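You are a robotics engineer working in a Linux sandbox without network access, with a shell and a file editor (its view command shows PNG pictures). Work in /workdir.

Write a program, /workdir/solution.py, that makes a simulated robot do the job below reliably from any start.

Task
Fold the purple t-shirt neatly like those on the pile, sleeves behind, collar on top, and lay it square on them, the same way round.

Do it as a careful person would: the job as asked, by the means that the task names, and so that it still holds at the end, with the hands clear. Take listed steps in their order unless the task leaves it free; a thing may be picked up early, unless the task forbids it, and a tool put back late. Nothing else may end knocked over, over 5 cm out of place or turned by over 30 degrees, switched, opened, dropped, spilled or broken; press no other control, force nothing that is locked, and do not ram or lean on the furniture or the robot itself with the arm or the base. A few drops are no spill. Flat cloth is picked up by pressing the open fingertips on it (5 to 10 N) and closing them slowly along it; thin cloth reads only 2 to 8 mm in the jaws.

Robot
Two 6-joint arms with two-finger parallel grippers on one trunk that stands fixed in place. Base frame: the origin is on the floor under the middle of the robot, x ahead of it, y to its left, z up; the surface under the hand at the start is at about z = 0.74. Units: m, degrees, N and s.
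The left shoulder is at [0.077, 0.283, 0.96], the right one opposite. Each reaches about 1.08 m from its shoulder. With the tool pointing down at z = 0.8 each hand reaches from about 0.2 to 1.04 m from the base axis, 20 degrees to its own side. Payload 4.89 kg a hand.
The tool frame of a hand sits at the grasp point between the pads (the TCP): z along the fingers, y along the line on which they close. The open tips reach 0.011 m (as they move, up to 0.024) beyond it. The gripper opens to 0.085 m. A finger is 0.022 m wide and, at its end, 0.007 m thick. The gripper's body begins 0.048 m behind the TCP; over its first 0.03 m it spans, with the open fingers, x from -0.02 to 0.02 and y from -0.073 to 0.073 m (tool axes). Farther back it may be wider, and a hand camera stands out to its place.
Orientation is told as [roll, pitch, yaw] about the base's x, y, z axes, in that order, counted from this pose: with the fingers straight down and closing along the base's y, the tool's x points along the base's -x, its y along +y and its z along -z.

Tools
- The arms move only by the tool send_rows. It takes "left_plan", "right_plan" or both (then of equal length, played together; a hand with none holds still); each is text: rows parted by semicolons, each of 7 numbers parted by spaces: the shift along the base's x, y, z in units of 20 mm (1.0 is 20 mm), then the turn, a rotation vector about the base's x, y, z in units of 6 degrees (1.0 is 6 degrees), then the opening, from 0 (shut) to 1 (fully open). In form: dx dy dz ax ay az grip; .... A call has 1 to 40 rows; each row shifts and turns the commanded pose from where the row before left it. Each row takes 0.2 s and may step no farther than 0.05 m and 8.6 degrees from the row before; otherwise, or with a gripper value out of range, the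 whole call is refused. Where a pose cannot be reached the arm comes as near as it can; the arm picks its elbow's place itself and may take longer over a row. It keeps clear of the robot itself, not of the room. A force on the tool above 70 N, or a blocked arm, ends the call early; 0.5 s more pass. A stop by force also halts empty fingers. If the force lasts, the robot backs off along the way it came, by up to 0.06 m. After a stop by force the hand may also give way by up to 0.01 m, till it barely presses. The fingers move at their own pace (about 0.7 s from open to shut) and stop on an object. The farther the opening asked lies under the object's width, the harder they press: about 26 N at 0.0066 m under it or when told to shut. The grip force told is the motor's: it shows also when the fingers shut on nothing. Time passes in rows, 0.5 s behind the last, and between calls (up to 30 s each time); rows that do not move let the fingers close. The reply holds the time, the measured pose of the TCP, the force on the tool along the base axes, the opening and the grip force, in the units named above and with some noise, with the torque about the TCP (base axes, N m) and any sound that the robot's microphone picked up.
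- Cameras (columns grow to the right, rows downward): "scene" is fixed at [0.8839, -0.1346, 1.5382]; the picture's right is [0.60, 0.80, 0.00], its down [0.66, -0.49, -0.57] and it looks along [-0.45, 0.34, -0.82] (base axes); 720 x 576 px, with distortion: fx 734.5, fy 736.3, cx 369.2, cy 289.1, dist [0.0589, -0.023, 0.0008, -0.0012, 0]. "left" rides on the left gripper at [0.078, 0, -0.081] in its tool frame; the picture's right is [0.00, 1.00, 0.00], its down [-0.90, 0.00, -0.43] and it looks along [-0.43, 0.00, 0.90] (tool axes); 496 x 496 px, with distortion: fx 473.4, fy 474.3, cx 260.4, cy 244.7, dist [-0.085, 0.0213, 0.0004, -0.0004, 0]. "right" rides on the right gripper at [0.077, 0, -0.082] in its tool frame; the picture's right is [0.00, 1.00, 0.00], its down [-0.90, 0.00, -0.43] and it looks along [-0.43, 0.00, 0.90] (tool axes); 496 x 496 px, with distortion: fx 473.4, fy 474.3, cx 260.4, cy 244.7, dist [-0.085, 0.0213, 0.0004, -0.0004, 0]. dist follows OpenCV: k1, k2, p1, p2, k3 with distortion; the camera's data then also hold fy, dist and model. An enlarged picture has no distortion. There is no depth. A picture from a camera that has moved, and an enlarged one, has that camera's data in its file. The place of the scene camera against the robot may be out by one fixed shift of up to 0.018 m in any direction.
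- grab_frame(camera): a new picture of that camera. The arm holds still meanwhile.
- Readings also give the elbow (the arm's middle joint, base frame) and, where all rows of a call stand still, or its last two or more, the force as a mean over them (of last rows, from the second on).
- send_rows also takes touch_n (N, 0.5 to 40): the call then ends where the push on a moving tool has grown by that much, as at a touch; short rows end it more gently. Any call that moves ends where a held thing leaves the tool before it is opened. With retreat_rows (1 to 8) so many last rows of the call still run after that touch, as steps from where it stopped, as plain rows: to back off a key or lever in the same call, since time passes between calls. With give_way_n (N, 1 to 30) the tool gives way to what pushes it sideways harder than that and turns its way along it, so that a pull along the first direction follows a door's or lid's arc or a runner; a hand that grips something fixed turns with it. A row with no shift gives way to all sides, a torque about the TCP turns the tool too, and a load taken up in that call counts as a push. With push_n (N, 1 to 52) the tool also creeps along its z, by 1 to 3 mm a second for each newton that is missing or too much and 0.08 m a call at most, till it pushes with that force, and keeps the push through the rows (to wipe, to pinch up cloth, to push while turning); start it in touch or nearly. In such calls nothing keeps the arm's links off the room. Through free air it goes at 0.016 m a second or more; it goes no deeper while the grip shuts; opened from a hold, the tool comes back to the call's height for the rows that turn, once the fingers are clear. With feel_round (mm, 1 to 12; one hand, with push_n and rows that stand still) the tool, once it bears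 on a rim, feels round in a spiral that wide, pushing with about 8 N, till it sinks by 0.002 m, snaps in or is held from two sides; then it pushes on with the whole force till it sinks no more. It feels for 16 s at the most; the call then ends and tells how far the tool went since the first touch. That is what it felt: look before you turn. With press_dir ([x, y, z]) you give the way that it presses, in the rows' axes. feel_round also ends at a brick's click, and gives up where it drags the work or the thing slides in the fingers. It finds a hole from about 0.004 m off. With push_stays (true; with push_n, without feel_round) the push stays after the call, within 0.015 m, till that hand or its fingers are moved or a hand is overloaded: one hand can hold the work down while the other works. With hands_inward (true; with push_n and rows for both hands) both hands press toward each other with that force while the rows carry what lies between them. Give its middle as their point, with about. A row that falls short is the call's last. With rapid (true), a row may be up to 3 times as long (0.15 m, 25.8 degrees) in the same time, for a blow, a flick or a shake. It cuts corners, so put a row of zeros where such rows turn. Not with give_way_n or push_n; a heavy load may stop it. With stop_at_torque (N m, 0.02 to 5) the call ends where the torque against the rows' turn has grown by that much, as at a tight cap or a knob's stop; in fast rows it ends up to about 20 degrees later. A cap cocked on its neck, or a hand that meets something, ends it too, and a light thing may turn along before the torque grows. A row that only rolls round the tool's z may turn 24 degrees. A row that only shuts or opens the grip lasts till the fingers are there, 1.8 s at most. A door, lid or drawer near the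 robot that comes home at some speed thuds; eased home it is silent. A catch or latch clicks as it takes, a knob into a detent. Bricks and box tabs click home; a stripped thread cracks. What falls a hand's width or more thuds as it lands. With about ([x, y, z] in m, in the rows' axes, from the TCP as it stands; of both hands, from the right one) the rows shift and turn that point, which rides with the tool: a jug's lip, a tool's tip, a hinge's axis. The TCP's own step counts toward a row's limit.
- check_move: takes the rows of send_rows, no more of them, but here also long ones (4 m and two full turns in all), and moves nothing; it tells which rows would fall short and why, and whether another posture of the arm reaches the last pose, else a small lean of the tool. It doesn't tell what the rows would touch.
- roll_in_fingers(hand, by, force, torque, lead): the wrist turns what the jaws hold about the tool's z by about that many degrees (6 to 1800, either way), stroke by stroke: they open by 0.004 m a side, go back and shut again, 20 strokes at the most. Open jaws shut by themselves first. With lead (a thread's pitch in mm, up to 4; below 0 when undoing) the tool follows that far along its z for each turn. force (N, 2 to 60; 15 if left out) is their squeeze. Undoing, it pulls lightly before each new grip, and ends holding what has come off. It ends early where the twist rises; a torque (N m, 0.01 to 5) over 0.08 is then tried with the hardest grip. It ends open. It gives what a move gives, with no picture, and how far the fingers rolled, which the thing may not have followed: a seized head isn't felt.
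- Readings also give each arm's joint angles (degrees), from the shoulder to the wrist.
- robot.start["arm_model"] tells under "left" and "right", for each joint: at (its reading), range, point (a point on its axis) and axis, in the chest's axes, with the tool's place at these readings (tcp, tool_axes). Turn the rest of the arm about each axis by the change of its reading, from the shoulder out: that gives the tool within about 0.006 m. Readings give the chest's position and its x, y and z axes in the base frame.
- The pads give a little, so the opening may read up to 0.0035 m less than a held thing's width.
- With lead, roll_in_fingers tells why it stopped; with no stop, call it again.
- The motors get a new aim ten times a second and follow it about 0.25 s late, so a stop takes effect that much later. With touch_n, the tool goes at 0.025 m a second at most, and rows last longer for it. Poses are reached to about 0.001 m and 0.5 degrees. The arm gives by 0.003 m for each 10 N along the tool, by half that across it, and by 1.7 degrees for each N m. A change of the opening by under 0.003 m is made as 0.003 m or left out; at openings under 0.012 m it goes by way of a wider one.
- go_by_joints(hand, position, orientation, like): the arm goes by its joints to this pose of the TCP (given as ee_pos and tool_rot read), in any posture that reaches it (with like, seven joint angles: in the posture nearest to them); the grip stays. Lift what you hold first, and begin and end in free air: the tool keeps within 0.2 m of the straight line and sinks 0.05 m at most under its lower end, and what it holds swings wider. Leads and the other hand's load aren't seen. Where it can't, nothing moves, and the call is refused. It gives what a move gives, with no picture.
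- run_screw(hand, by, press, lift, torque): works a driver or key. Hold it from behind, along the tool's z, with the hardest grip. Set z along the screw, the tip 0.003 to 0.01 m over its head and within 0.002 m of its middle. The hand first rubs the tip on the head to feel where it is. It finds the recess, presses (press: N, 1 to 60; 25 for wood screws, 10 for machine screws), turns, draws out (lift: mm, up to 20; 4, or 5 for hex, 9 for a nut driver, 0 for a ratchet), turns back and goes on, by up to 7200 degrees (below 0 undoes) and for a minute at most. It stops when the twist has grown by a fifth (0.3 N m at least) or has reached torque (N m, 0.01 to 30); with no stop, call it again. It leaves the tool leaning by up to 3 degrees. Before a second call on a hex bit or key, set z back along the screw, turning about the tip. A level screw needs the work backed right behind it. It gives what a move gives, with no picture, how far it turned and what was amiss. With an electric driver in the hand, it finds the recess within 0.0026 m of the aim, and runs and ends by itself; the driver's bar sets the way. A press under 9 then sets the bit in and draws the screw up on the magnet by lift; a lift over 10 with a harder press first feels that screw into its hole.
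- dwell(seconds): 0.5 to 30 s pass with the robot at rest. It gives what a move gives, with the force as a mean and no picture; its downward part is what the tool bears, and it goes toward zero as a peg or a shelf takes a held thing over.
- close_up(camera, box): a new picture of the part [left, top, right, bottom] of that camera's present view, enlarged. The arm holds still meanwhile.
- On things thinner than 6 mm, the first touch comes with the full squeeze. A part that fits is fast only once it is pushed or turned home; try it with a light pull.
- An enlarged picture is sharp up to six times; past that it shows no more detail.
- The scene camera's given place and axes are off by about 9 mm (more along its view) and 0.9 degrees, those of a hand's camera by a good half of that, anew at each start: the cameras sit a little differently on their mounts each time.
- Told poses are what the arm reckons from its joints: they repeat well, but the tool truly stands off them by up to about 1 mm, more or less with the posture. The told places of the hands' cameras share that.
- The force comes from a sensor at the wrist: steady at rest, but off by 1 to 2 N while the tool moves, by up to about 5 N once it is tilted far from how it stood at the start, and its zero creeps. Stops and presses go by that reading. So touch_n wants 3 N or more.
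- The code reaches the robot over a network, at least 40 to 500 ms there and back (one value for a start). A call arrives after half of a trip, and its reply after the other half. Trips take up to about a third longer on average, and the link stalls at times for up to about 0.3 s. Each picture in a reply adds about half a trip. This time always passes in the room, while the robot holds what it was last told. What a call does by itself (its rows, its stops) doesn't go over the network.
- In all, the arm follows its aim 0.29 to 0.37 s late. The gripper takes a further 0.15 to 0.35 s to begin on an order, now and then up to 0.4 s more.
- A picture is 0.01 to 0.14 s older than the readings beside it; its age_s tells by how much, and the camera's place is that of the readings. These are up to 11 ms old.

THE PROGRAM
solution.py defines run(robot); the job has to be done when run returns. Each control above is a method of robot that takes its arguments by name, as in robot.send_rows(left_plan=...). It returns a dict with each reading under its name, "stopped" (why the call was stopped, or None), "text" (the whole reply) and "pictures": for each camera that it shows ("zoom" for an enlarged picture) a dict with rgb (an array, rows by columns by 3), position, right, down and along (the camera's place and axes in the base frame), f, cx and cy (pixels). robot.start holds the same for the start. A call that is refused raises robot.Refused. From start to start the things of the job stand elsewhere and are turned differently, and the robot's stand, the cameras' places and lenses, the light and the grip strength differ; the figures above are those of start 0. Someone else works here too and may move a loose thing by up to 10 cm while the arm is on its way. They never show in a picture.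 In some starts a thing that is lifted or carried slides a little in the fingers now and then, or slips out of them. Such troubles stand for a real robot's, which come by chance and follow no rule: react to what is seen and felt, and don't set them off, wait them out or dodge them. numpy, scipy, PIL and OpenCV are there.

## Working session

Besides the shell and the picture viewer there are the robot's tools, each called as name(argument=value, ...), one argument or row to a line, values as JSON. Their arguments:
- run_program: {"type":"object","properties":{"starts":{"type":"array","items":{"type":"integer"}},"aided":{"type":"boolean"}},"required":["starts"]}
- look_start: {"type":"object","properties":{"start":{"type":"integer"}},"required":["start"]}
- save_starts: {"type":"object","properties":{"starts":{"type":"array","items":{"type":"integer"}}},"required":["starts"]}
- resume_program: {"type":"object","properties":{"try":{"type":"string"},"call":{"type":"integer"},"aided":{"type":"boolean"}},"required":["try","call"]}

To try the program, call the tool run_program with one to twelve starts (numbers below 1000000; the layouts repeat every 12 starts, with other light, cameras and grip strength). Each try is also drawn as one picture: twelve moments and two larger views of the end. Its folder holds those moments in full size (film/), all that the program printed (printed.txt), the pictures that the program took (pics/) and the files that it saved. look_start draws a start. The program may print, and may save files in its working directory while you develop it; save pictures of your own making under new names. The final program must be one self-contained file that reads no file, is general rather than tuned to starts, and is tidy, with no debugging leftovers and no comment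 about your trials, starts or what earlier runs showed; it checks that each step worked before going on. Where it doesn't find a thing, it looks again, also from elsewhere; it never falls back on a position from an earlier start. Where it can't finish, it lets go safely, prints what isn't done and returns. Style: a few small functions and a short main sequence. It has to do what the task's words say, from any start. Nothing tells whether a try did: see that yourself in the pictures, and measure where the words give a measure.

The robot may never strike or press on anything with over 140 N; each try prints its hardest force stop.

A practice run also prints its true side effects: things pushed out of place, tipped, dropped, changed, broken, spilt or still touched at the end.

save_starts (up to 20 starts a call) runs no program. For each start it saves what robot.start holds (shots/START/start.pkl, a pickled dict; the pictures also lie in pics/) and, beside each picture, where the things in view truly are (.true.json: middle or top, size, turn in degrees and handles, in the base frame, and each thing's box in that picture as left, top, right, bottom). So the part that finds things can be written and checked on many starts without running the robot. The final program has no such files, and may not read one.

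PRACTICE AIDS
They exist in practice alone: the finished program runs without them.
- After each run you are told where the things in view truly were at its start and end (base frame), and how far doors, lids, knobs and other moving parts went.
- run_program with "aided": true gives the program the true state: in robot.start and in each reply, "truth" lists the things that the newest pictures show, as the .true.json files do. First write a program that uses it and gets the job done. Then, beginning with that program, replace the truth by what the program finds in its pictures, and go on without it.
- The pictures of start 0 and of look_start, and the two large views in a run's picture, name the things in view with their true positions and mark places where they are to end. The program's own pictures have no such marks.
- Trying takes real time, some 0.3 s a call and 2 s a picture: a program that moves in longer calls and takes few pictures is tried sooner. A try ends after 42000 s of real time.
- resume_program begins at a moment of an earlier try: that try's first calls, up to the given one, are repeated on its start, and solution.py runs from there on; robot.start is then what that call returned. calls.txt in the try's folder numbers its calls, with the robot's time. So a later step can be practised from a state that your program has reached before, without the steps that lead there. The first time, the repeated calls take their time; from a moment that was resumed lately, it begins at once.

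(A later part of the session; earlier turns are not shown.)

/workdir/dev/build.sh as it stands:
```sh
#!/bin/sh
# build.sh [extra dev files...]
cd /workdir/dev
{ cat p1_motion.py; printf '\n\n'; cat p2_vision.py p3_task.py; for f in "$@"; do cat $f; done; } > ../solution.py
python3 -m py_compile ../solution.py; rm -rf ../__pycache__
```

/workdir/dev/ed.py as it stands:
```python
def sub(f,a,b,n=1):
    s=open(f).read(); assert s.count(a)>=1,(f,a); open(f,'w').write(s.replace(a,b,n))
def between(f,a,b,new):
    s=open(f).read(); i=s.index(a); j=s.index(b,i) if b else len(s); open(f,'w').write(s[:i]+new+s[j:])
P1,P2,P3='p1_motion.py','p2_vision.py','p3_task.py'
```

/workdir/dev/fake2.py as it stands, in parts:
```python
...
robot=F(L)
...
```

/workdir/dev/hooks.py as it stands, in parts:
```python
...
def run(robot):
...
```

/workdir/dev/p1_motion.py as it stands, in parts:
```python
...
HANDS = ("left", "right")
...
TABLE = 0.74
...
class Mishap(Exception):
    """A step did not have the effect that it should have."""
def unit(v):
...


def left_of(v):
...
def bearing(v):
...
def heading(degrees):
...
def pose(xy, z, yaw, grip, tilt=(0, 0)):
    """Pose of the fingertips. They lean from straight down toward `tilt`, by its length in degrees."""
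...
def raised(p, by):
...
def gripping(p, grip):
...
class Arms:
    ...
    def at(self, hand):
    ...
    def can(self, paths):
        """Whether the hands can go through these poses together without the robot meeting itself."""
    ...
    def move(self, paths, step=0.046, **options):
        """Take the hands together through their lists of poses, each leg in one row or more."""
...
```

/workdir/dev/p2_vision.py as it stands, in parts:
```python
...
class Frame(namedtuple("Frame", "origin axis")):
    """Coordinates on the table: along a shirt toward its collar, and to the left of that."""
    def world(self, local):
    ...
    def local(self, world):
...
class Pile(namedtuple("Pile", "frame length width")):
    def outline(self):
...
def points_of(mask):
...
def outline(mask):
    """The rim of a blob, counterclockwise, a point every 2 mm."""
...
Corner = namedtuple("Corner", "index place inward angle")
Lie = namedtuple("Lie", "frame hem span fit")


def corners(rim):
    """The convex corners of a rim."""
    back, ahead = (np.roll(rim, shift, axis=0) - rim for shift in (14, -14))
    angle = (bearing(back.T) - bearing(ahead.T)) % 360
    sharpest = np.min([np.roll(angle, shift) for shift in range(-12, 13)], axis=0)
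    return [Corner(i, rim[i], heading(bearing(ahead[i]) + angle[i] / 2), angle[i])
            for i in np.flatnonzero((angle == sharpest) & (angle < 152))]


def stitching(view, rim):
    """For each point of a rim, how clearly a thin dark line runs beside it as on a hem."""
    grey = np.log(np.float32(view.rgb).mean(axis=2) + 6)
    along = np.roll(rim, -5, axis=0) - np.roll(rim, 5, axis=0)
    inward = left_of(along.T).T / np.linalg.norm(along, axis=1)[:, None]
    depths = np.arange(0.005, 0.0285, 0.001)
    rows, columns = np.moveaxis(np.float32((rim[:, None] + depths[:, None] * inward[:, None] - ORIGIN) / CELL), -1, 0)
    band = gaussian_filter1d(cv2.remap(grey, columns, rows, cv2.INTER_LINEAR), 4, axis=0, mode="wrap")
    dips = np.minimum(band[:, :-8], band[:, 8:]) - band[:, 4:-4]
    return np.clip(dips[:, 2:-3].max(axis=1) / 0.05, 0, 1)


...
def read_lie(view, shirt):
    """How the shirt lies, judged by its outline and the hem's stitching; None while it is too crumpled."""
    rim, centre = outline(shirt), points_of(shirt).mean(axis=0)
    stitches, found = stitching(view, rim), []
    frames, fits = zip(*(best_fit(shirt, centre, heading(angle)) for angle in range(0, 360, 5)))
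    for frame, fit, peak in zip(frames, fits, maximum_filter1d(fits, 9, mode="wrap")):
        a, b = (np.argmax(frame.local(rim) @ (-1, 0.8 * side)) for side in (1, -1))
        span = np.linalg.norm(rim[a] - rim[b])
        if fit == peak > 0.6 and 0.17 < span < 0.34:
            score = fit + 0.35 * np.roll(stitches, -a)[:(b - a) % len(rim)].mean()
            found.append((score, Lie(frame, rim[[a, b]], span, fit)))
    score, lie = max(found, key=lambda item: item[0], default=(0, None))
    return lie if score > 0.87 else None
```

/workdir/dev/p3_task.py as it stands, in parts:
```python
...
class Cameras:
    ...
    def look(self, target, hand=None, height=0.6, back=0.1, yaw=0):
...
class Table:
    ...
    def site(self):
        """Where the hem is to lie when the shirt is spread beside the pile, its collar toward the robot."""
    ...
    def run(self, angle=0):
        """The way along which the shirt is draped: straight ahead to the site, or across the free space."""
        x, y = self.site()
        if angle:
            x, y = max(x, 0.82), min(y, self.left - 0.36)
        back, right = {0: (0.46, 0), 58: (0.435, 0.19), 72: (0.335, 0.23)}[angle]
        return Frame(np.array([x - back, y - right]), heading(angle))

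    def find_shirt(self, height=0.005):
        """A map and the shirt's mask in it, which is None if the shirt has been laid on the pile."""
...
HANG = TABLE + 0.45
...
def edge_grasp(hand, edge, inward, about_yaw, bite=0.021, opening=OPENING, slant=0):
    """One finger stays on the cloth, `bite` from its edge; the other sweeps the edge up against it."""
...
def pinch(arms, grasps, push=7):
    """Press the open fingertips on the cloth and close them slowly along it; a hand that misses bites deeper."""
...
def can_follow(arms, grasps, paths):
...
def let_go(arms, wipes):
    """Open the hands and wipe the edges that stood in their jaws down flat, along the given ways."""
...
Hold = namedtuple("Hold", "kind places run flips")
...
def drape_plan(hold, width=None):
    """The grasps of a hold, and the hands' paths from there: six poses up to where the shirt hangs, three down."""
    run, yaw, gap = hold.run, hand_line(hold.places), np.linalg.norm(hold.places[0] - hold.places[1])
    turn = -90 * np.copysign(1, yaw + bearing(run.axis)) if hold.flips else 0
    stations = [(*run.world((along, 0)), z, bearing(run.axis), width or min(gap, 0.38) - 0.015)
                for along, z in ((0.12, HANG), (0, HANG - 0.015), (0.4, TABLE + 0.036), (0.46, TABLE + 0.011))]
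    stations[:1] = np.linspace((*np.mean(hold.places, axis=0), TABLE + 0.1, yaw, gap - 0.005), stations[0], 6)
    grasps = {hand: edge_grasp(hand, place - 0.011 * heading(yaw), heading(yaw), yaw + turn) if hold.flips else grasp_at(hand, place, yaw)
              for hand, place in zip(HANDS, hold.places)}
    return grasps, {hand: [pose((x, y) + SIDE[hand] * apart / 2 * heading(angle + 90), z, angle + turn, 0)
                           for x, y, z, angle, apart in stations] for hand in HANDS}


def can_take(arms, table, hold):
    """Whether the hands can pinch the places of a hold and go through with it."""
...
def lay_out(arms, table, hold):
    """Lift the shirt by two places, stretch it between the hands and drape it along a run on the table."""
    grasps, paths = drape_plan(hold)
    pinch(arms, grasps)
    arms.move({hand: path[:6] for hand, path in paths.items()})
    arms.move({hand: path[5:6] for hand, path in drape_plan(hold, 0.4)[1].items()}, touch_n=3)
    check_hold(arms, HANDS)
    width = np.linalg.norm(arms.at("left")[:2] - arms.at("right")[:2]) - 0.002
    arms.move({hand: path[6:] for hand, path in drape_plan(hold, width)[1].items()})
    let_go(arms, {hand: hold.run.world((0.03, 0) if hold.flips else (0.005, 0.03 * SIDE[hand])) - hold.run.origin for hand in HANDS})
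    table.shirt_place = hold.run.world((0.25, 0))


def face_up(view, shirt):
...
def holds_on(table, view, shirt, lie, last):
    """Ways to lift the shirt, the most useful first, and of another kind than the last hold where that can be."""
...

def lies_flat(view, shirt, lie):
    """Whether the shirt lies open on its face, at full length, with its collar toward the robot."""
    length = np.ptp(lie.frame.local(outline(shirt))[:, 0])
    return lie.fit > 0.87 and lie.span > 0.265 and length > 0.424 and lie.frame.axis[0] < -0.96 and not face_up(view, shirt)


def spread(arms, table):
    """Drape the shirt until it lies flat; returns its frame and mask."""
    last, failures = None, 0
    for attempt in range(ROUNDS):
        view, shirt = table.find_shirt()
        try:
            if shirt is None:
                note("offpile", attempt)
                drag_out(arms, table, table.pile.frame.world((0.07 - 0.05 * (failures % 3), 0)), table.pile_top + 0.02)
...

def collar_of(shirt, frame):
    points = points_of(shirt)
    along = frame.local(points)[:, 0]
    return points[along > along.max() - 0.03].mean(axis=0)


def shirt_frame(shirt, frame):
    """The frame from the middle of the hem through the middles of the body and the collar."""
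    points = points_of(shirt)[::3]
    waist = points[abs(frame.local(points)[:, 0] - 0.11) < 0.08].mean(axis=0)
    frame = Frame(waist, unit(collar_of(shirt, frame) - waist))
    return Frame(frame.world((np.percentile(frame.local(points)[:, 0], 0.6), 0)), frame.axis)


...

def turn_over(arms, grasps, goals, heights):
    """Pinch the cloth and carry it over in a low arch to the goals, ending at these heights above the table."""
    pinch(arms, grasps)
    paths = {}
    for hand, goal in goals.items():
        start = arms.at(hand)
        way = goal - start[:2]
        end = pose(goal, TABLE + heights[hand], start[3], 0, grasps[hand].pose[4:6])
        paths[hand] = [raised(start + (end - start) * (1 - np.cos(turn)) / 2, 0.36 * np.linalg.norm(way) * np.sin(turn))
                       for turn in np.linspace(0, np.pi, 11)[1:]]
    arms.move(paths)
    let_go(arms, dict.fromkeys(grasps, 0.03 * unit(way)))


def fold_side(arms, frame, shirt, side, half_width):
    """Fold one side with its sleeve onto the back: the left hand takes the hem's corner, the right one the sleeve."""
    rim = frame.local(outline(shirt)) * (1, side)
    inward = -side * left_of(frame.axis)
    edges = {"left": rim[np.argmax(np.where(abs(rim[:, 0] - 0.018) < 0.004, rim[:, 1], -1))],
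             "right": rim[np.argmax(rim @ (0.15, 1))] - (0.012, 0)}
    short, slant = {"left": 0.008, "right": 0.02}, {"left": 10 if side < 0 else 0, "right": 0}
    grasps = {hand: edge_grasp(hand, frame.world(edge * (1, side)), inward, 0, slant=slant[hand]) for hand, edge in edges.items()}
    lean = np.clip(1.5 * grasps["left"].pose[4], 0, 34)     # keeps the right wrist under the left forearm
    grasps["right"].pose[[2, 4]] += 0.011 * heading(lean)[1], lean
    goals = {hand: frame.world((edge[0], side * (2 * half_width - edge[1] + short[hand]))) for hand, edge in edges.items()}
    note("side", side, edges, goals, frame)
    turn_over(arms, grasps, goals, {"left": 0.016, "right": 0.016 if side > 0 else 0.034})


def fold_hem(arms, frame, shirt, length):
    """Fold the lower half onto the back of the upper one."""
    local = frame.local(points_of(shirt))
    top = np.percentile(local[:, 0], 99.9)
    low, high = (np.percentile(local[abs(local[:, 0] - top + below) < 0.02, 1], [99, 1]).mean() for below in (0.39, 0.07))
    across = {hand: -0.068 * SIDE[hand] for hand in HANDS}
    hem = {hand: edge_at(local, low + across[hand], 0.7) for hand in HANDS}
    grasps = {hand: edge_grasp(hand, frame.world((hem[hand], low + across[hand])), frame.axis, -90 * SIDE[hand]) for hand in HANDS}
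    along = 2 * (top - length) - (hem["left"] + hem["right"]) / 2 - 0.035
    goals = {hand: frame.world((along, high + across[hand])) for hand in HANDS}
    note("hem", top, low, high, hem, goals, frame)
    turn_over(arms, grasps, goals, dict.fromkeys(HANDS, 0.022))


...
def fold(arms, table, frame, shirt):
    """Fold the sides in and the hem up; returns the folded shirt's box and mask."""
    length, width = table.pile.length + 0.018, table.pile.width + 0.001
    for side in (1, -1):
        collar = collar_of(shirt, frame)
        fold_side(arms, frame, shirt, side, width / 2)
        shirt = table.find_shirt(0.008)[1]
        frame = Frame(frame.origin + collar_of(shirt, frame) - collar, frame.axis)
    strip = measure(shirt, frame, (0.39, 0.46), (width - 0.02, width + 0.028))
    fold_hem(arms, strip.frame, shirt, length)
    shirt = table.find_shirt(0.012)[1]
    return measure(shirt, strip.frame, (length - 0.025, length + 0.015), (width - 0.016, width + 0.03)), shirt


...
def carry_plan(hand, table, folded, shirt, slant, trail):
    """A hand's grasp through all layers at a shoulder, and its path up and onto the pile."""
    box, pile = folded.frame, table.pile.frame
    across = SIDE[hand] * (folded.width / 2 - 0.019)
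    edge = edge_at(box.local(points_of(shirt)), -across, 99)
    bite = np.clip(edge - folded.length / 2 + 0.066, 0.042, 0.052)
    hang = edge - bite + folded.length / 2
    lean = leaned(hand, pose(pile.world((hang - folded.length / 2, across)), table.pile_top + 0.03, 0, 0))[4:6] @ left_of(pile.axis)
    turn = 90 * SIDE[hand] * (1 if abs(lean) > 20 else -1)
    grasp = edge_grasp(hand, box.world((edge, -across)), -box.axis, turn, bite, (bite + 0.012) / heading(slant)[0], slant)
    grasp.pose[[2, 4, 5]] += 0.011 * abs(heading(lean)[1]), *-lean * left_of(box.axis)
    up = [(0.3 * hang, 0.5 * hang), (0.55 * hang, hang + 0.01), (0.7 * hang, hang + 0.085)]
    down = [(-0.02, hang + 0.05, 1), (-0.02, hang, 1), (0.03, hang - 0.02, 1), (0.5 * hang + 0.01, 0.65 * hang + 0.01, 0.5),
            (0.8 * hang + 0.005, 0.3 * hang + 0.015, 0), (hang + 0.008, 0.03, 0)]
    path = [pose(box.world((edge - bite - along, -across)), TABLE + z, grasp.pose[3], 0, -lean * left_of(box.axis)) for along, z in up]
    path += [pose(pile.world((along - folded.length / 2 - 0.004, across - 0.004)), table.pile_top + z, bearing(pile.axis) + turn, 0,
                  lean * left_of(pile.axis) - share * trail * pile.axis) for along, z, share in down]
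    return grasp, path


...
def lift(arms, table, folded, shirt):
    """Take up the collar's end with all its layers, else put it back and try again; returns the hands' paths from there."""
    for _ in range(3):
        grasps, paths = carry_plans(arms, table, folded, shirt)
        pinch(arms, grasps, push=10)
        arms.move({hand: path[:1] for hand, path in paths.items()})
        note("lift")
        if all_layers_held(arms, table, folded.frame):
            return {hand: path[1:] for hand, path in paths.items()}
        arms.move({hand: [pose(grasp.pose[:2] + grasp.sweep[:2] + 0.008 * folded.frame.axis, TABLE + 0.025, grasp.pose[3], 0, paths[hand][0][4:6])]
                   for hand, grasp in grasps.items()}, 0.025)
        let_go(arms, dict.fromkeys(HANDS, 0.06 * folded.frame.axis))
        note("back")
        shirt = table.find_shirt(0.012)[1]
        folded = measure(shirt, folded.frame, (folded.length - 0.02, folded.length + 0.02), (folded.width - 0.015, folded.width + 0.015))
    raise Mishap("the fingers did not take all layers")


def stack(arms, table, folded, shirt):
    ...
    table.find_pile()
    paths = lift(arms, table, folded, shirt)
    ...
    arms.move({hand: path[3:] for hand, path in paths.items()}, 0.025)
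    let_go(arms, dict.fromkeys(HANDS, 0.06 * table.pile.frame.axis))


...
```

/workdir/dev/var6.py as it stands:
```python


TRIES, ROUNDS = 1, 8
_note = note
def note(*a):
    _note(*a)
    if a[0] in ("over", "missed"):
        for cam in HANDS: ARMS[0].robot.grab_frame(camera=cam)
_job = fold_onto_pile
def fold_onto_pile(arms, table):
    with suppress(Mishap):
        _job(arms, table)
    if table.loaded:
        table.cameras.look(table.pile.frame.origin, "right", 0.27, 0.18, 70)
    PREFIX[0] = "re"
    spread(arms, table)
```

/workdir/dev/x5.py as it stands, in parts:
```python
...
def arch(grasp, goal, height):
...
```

View /tmp/a.png

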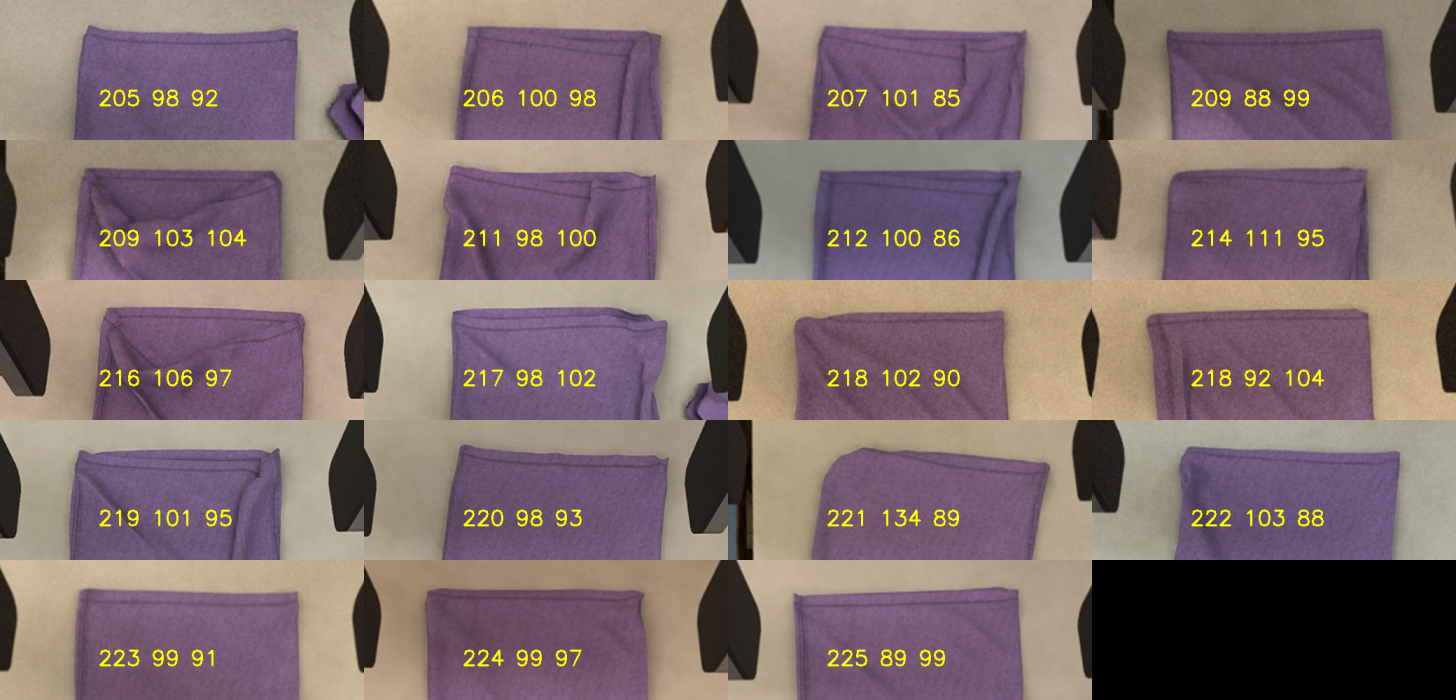

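```bash
cd /workdir/dev; for i in 1_motion 2_vision 3_task; do cp p$i.py p${i}_v6.py; done; cat > e21.py <<'E'
from ed import *
between(P2, "def corners(rim):", "def stitching(", '''def bends(rim, reach):
    """The inner angle at each point of a rim, between those that many points away, and the way that halves it."""
    back, ahead = (bearing((np.roll(rim, shift, axis=0) - rim).T) for shift in (reach, -reach))
    angle = (back - ahead) % 360
    return angle, heading(ahead + angle / 2).T


def corners(rim):
    """The convex corners of a rim."""
    angle, inward = bends(rim, 14)
    sharpest = np.min([np.roll(angle, shift) for shift in range(-12, 13)], axis=0)
    return [Corner(i, rim[i], inward[i], angle[i]) for i in np.flatnonzero((angle == sharpest) & (angle < 152))]


''')
sub(P2, '"frame hem span fit"', '"frame hem span bluntness fit"')
sub(P2, "Lie(frame, rim[[a, b]], span, fit)", "Lie(frame, rim[[a, b]], span, bends(rim, 25)[0][[a, b]].max(), fit)")
between(P3, "def lies_flat(", "def spread(", '''def lies_flat(view, shirt, lie):
    """Whether the shirt lies open on its face, at full length, with its collar toward the robot."""
    length = np.ptp(lie.frame.local(outline(shirt))[:, 0])
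    is_open = lie.fit > 0.87 and lie.span > 0.265 and lie.bluntness < 116 and length > 0.424
    return is_open and lie.frame.axis[0] < -0.96 and not face_up(view, shirt)


''')
sub(P3, "self.left - 0.36)", "self.left - 0.42)")
sub(P3, '''    stations = [(*run.world((along, 0)), z, bearing(run.axis), width or min(gap, 0.38) - 0.015)
                for along, z in ((0.12, HANG), (0, HANG - 0.015), (0.4, TABLE + 0.036), (0.46, TABLE + 0.011))]
''', '''    end = 0.46 + 0.085 * run.axis[1]    # across the table there is room to drag tucked corners out
    stations = [(*run.world((along, 0)), z, bearing(run.axis), width or min(gap, 0.38) - 0.015)
                for along, z in ((0.12, HANG), (0, HANG - 0.015), (0.4, TABLE + 0.036), (end, TABLE + 0.011))]
''')
sub(P3, "hold.run.world((0.25, 0))", "np.mean([path[-1][:2] for path in paths.values()], axis=0) - 0.2 * hold.run.axis")
between(P3, "def collar_of(", "def shirt_frame(", '''def collar_of(shirt, frame):
    """The middle between the collar's two tips or, if they don't both show, that of the shirt's top."""
    points = frame.local(points_of(shirt))
    top = points[points[:, 0] > points[:, 0].max() - 0.03]
    tips = [tip for tip in frame.local([corner.place for corner in corners(outline(shirt))]) if tip[0] > top[:, 0].min() - 0.01]
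    middles = [(a + b) / 2 for a, b in itertools.combinations(tips, 2) if 0.08 < abs(a[1] - b[1]) < 0.12]
    return frame.world(max(middles, key=lambda middle: middle[0], default=top.mean(axis=0)))


''')
between(P3, "def turn_over(", "def fold_hem(", '''def arch(start, goal):
    """Poses that carry cloth from a pose over to a point, in a low arch."""
    way = np.concatenate([goal - start[:3], np.zeros(4)])
    return [raised(gripping(start, 0) + way * (1 - np.cos(turn)) / 2, 0.36 * np.linalg.norm(way[:2]) * np.sin(turn))
            for turn in np.linspace(0, np.pi, 11)[1:]]


def turn_over(arms, grasps, goals):
    """Pinch the cloth, carry it over to the goals and wipe it down there."""
    pinch(arms, grasps)
    arms.move({hand: arch(arms.at(hand), goal) for hand, goal in goals.items()})
    let_go(arms, dict.fromkeys(HANDS, 0.03 * unit(goals["right"][:2] - grasps["right"].pose[:2])))


def side_plan(frame, edges, side, half_width):
    """The grasps on one side's edge, and the goals that mirror them in the crease."""
    if side > 0:
        slant, short, height = (0, 0), (0.008, 0.02), (0.016, 0.016)
    else:   # the second sleeve comes to lie on the first, and the left arm passes over the right one
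        slant, short, height = (10, 0), (0.02, 0.036), (0.016, 0.034)
    grasps, goals = {}, {}
    for i, (hand, (along, across)) in enumerate(zip(HANDS, edges)):
        grasps[hand] = edge_grasp(hand, frame.world((along, side * across)), -side * left_of(frame.axis), 0, slant=slant[i])
        goals[hand] = np.append(frame.world((along, side * (2 * half_width - across + short[i]))), TABLE + height[i])
    lean = np.clip(1.5 * grasps["left"].pose[4], 0, 34)     # keeps the right wrist under the left forearm
    grasps["right"].pose[[2, 4]] += 0.011 * heading(lean)[1], lean
    return grasps, goals


def fold_side(arms, frame, shirt, side, half_width):
    """Fold one side onto the back: the left hand takes the hem's corner, the right one the sleeve, as far out as it can."""
    rim = frame.local(outline(shirt)) * (1, side)
    corner = rim[np.argmax(np.where(abs(rim[:, 0] - 0.018) < 0.004, rim[:, 1], -1))]
    along, across = rim[np.argmax(rim @ (0.15, 1))]
    for farthest in (0.25, 0.2, 0.17):
        grasps, goals = side_plan(frame, [corner, (along - 0.012, min(across, farthest))], side, half_width)
        if can_follow(arms, grasps, {hand: arch(grasps[hand].pose, goals[hand]) for hand in HANDS}):
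            note("side", side, corner, np.array([along - 0.012, min(across, farthest)]), goals["left"][:2], goals["right"][:2], frame)
            return turn_over(arms, grasps, goals)
    raise Mishap("the hands cannot both reach the shirt's side")


''')
sub(P3, "goals = {hand: frame.world((along, high + across[hand])) for hand in HANDS}", "goals = {hand: np.append(frame.world((along, high + across[hand])), TABLE + 0.022) for hand in HANDS}")
sub(P3, "turn_over(arms, grasps, goals, dict.fromkeys(HANDS, 0.022))", "turn_over(arms, grasps, goals)")
sub(P3, '''        collar = collar_of(shirt, frame)
        fold_side(''', '''        fold_side(''')
sub(P3, '''        frame = Frame(frame.origin + collar_of(shirt, frame) - collar, frame.axis)
''', '')
sub(P3, "table.pile.length + 0.018", "table.pile.length + 0.027")
sub(P3, "(length - 0.025, length + 0.015)", "(length - 0.03, length + 0.012)")
sub(P3, "np.clip(edge - folded.length / 2 + 0.066, 0.042, 0.052)", "np.clip(edge - folded.length / 2 + 0.076, 0.048, 0.062)")
sub(P3, "0.06 * folded.frame.axis", "0.07 * folded.frame.axis")
sub(P3, "0.06 * table.pile.frame.axis", "0.07 * table.pile.frame.axis")
sub(P3, "along - folded.length / 2 - 0.004, across - 0.004", "along - folded.length / 2 - 0.007, across - 0.001")
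E
python3 e21.py; cat > probe2.py <<'E'


def fold_onto_pile(arms, table):
    view, shirt = table.find_shirt()
    for hold in holds_on(table, view, shirt, None, None)[:4]:
        ok = can_take(arms, table, hold); note("r1", hold.kind, round(bearing(hold.run.axis)), np.round(hold.places, 2), ok)
        if ok: break
    r = table.run(58)
    table.cameras.look(r.world((0.33, 0)))
    for far, near in (((0.265, -0.16), (0.135, 0.08)), ((0.3, -0.13), (0.12, 0.1)), ((0.22, -0.15), (0.16, 0.12))):
        hold = Hold("hem", np.array([r.world(far), r.world(near)]), table.run(), False)
        note("r2", np.round(hold.places, 2), can_take(arms, table, hold))
    r = table.run(72)
    for places in ([(0.42, 0.11), (0.42, -0.11)],):
        s = table.site(); hold = Hold("shoulders", np.array([s + (-0.37, 0.11), s + (-0.37, -0.11)]), r, False)
        note("sh", can_take(arms, table, hold))
    table.cameras.look(table.site() - (0.22, 0))
    frame = Frame(table.site() + (0.017, 0), unit((-1, -0.03)))
    for side in (1, -1):
        for e in ((0.305, 0.23), (0.305, 0.2), (0.305, 0.17), (0.25, 0.2)):
            grasps, goals = side_plan(frame, [(0.017, 0.145), e], side, 0.09)
            note("sd", side, e, grasps["left"].pose[3:6].round(), grasps["right"].pose[3:6].round(), can_follow(arms, grasps, {h: arch(grasps[h].pose, goals[h]) for h in HANDS}))
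E
./build.sh hooks.py var6.py; python3 fake2.py 1 | cut -c1-150 | tail -14; python3 - <<'E'
import numpy as np,json,glob
# true hem corners after round 1, in the run's frame
import re
for d in sorted(glob.glob('/workdir/runs/020_start*')):
    L=open(d+'/log.txt').read(); l=[x for x in L.split('\n') if x.startswith('## spread 0')][0]; n=[float(x) for x in re.findall(r'-?\d+\.\d*(?:e[-+]\d+)?',l)]
    o,a=np.array(n[4:6]),np.array(n[6:8]); l=[x for x in L.split('\n') if x.startswith('## spread 1')][0].split('places=')[1]; p=np.array([float(x) for x in re.findall(r'-?\d+\.\d*(?:e[-+]\d+)?',l)][:4]).reshape(2,2)
    print(((p-o)@np.array([a,[-a[1],a[0]]]).T).round(2).ravel(),end=' ')
E
./build.sh hooks.py probe2.py
```

```text
## spread 1 [0.788 0.205 0.422 80] hem0 Hold(kind='hem', places=([[0.727, 0.057], [0.544, 0.056]]), run=Frame(origin=([0.470, 0.17 ]), axis=([1., 0.])
## spread 2 [0.916 0.274 0.441 180] flat None
## side 1 [0.020 0.141] [0.303 0.187] [0.913 0.120] [0.629 0.150] Frame(origin=([0.933, 0.167]), axis=([-0.999, -0.012]))
## side -1 [0.021 0.083 ] [0.357 0.087] [0.910 0.285] [0.574 0.292] Frame(origin=([0.933, 0.167]), axis=([-0.999, -0.012]))
## measure [ 0.42 0.191 0.99 -179.755] [ 0.218 -0.002]
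## hem 0.215 -0.000 0.001 {'left': (-0.204), 'right': (-0.213)} {'left': ([0.599, 0.226, 0.762 ]), 'right': ([0.599, 0.090, 0.762 ])} Frame(origin=([0
## measure [ 0.216 0.192 0.975 -179.255] [ 0.114 -0.003]
## stack (26, 0) {'left': Grasp(pose=([ 0.560, 0.235, 0.756, -89.255, 25.997, 0.337, 0.898]), sweep=([ 0.030, 0.000, -0.016])), 'right': Grasp(pose=([
## lift
## layers left 4933 4.0
## back
## mishap the shirt is out of sight
[119 send2 t=195.6 real=7] l: [0.42, 0.4
Not done: the shirt does not lie neatly folded on the pile (the shirt is out of sight).
[ 0.18 -0.18  0.09  0.01] [ 0.2  -0.21  0.11  0.05] [ 0.23 -0.15  0.1   0.06] [ 0.22 -0.18  0.1   0.02] [ 0.21 -0.15  0.11  0.07] [ 0.23 -0.15  0.1   0.02] [ 0.2  -0.15  0.1   0.08] [ 0.22 -0.15  0.09  0.02] [ 0.2  -0.16  0.11  0.08] [ 0.2  -0.19  0.1   0.07] [ 0.22 -0.19  0.09  0.02] [ 0.2  -0.18  0.1   0.08] 
```

```bash
cd /workdir; ls; ls dev; cat dev/build.sh; cat dev/probe2.py; wc -l dev/p?_*.py solution.py
```

```text
dev
pics
runs
shots
solution.py
start0
brief.py
build.sh
cal.py
e1.py
e2.py
e20.py
e21.py
e3.py
e4.py
e5.py
ed.py
fake.py
fake2.py
hooks.py
lib0.py
lib1.py
mksaved.py
mkset.py
mont.py
p1_motion.py
p1_motion_v5.py
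p1_motion_v6.py
p1_old.py
p1_v3.py
p1_v4.py
p2_v3.py
p2_v4.py
p2_vision.py
p2_vision_v5.py
p2_vision_v6.py
p3_old.py
p3_task.py
p3_task_v5.py
p3_task_v6.py
p3_v3.py
p3_v4.py
probe2.py
saved.py
show.py
t.py
t_collar.py
t_corner.py
t_crease.py
t_done.py
t_drag.py
t_edge.py
t_fit.py
t_fit2.py
t_grasp.py
t_heap.py
t_hem.py
t_hold.py
t_len.py
t_lift.py
t_lift2.py
t_lift3.py
t_r1.py
t_reach.py
t_site.py
t_true.py
t_vis.py
t_width.py
var1.py
var2.py
var3.py
var4.py
var5.py
var6.py
vis.py
x1.py
x2.py
x3.py
x4.py
x5.py
xlib.py
#!/bin/sh
# build.sh [extra dev files...]
cd /workdir/dev
{ cat p1_motion.py; printf '\n\n'; cat p2_vision.py p3_task.py; for f in "$@"; do cat $f; done; } > ../solution.py
python3 -m py_compile ../solution.py; rm -rf ../__pycache__


def fold_onto_pile(arms, table):
    view, shirt = table.find_shirt()
    for hold in holds_on(table, view, shirt, None, None)[:4]:
        ok = can_take(arms, table, hold); note("r1", hold.kind, round(bearing(hold.run.axis)), np.round(hold.places, 2), ok)
        if ok: break
    r = table.run(58)
    table.cameras.look(r.world((0.33, 0)))
    for far, near in (((0.265, -0.16), (0.135, 0.08)), ((0.3, -0.13), (0.12, 0.1)), ((0.22, -0.15), (0.16, 0.12))):
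        hold = Hold("hem", np.array([r.world(far), r.world(near)]), table.run(), False)
        note("r2", np.round(hold.places, 2), can_take(arms, table, hold))
    r = table.run(72)
    for places in ([(0.42, 0.11), (0.42, -0.11)],):
        s = table.site(); hold = Hold("shoulders", np.array([s + (-0.37, 0.11), s + (-0.37, -0.11)]), r, False)
        note("sh", can_take(arms, table, hold))
    table.cameras.look(table.site() - (0.22, 0))
    frame = Frame(table.site() + (0.017, 0), unit((-1, -0.03)))
    for side in (1, -1):
        for e in ((0.305, 0.23), (0.305, 0.2), (0.305, 0.17), (0.25, 0.2)):
            grasps, goals = side_plan(frame, [(0.017, 0.145), e], side, 0.09)
            note("sd", side, e, grasps["left"].pose[3:6].round(), grasps["right"].pose[3:6].round(), can_follow(arms, grasps, {h: arch(grasps[h].pose, goals[h]) for h in HANDS}))
   150 dev/p1_motion.py
   145 dev/p1_motion_v5.py
   150 dev/p1_motion_v6.py
   133 dev/p1_old.py
   137 dev/p1_v3.py
   138 dev/p1_v4.py
   262 dev/p2_v3.py
   267 dev/p2_v4.py
   286 dev/p2_vision.py
   278 dev/p2_vision_v5.py
   281 dev/p2_vision_v6.py
   376 dev/p3_old.py
   601 dev/p3_task.py
   550 dev/p3_task_v5.py
   585 dev/p3_task_v6.py
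   428 dev/p3_v3.py
   474 dev/p3_v4.py
  1113 solution.py
  6354 total
```

```bash
cd /workdir/dev; cat p1_motion.py
```

```text
"""Spread the loose purple t-shirt, fold it like those on the pile and lay it on them."""
import itertools
from collections import namedtuple
from contextlib import suppress

import cv2
import numpy as np
from scipy.ndimage import gaussian_filter1d, maximum_filter1d
from scipy.optimize import least_squares
from scipy.spatial.transform import Rotation

HANDS = ("left", "right")
SIDE = {"left": 1, "right": -1}
SHOULDER = {hand: np.array([0.06, 0.42 * SIDE[hand], 0.96]) for hand in HANDS}
UP = np.array([0.0, 0.0, 1.0])
TABLE = 0.74
TIPS = 0.024        # how far nearly shut fingertips reach beyond the TCP
STROKE = 0.085      # opening of the jaws at grip 1
REACH = 0.805       # longest distance from shoulder to wrist that is asked of an arm
TRIES = 4           # of the whole job
ROUNDS = 12         # of lifting and draping the shirt in one try


class Mishap(Exception):
    """A step did not have the effect that it should have."""


def unit(v):
    return np.asarray(v, float) / np.linalg.norm(v)


def left_of(v):
    return np.array([-v[1], v[0]])


def bearing(v):
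    return np.degrees(np.arctan2(v[1], v[0]))


def heading(degrees):
    return np.array([np.cos(np.radians(degrees)), np.sin(np.radians(degrees))])


# ------------------------------------------------------------------ arms

def pose(xy, z, yaw, grip, tilt=(0, 0)):
    """Pose of the fingertips. They lean from straight down toward `tilt`, by its length in degrees."""
    return np.array([xy[0], xy[1], z, yaw, tilt[0], tilt[1], grip], float)


def turn_of(p):
    return Rotation.from_rotvec([p[5], -p[4], 0], degrees=True) * Rotation.from_euler("z", p[3], degrees=True)


def tcp_of(p):
    return p[:3] + turn_of(p).apply(TIPS * UP)


def raised(p, by):
    return p + [0, 0, by, 0, 0, 0, 0]


def shifted(p, by):
    return p + [*by, 0, 0, 0, 0, 0]


def gripping(p, grip):
    return np.append(p[:6], grip)


def arm_span(hand, p):
    """Distance from the shoulder to the first wrist joint at this pose."""
    fingers = turn_of(p).apply(-UP)
    wrist = tcp_of(p) - 0.242 * fingers - SHOULDER[hand]
    offset = np.degrees(np.arcsin(min(1.0, 0.134 / np.linalg.norm(wrist[:2]))))
    normal = np.append(left_of(heading(bearing(wrist) + SIDE[hand] * offset)), 0)
    wrist -= 0.1 * unit(np.cross(fingers, normal))
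    return np.linalg.norm(wrist - normal * (wrist @ normal))


def leaned(hand, p):
    """The pose with the fingers leaning outward as little as it takes to reach it, else the nearest one."""
    p, outward = p.copy(), unit(p[:2] - SHOULDER[hand][:2])
    while arm_span(hand, p) > REACH:
        p += [0, 0, 0, 0, *outward, 0] if p[4:6] @ outward < 58 else [*-0.001 * outward, 0, 0, 0, 0, 0]
    return p


class Arms:
    """Moves the hands through poses and keeps the latest readings."""

    def __init__(self, robot):
        self.robot, self.readings = robot, dict(robot.start)
        self.grip = dict.fromkeys(HANDS, 1.0)

    def at(self, hand):
        turn = Rotation.from_euler("xyz", self.readings[hand + "_tool_rot"], degrees=True)
        fingers = turn.apply(-UP)
        place = self.readings[hand + "_ee_pos"] + TIPS * fingers
        tilt = fingers[:2] * np.degrees(1 / np.sinc(np.arccos(min(1.0, -fingers[2])) / np.pi))
        p = pose(place, place[2], 0, self.grip[hand], tilt)
        p[3] = (turn_of(p).inv() * turn).as_rotvec(degrees=True)[2]
        return p

    def holds(self, hand):
        return self.grip[hand] == 0 and self.readings[hand + "_gripper_width"] > 0.0008

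    def can(self, paths):
        """Whether the hands can go through these poses together without the robot meeting itself."""
        plans = {hand + "_plan": self.plan([self.at(hand)] + [leaned(hand, p) for p in path]) for hand, path in paths.items()}
        with suppress(self.robot.Refused):
            return "fall short" not in self.robot.check_move(**plans)["text"]
        return False

    def move(self, paths, step=0.046, **options):
        """Take the hands together through their lists of poses, each leg in one row or more."""
        rows = {hand: [self.at(hand)] for hand in paths}
        for leg in zip(*paths.values()):
            legs = {hand: (rows[hand][-1], goal) for hand, goal in zip(paths, leg)}
            count = max(1, *(int(np.ceil(np.linalg.norm(b[:3] - a[:3]) / step)) for a, b in legs.values()))
            for count in range(count, count + 80):
                part = {hand: [leaned(hand, p) for p in np.linspace(a, b, count + 1)[1:]]
                        for hand, (a, b) in legs.items()}
                if all(np.linalg.norm(np.diff([rows[hand][-1]] + part[hand], axis=0)[:, 3:6], axis=1).max() < 8.2
                       for hand in paths):
                    break
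            for hand in paths:
                rows[hand] += part[hand]
        for first in range(0, len(rows[hand]) - 1, 40):
            plans = {hand + "_plan": self.plan(rows[hand][first:first + 41]) for hand in paths}
            try:
                self.readings.update(self.robot.send_rows(**plans, **options))
            except self.robot.Refused as refusal:
                raise Mishap(refusal) from refusal
            self.grip.update({hand: rows[hand][first:first + 41][-1][6] for hand in paths})
            stopped = self.readings["stopped"]
            if stopped and "as much as was asked" in stopped:
                return
            if stopped:
                raise Mishap(stopped)
        if any(np.linalg.norm(self.at(hand)[:3] - rows[hand][-1][:3]) > 0.03 for hand in paths):
            raise Mishap("a hand fell short of its goal")

    @staticmethod
    def plan(poses):
        rows = [[*(tcp_of(b) - tcp_of(a)) / 0.02, *(turn_of(b) * turn_of(a).inv()).as_rotvec(degrees=True) / 6, b[6]]
                for a, b in zip(poses, poses[1:])]
        return "; ".join(" ".join(f"{v:.4f}" for v in row) for row in rows)
```

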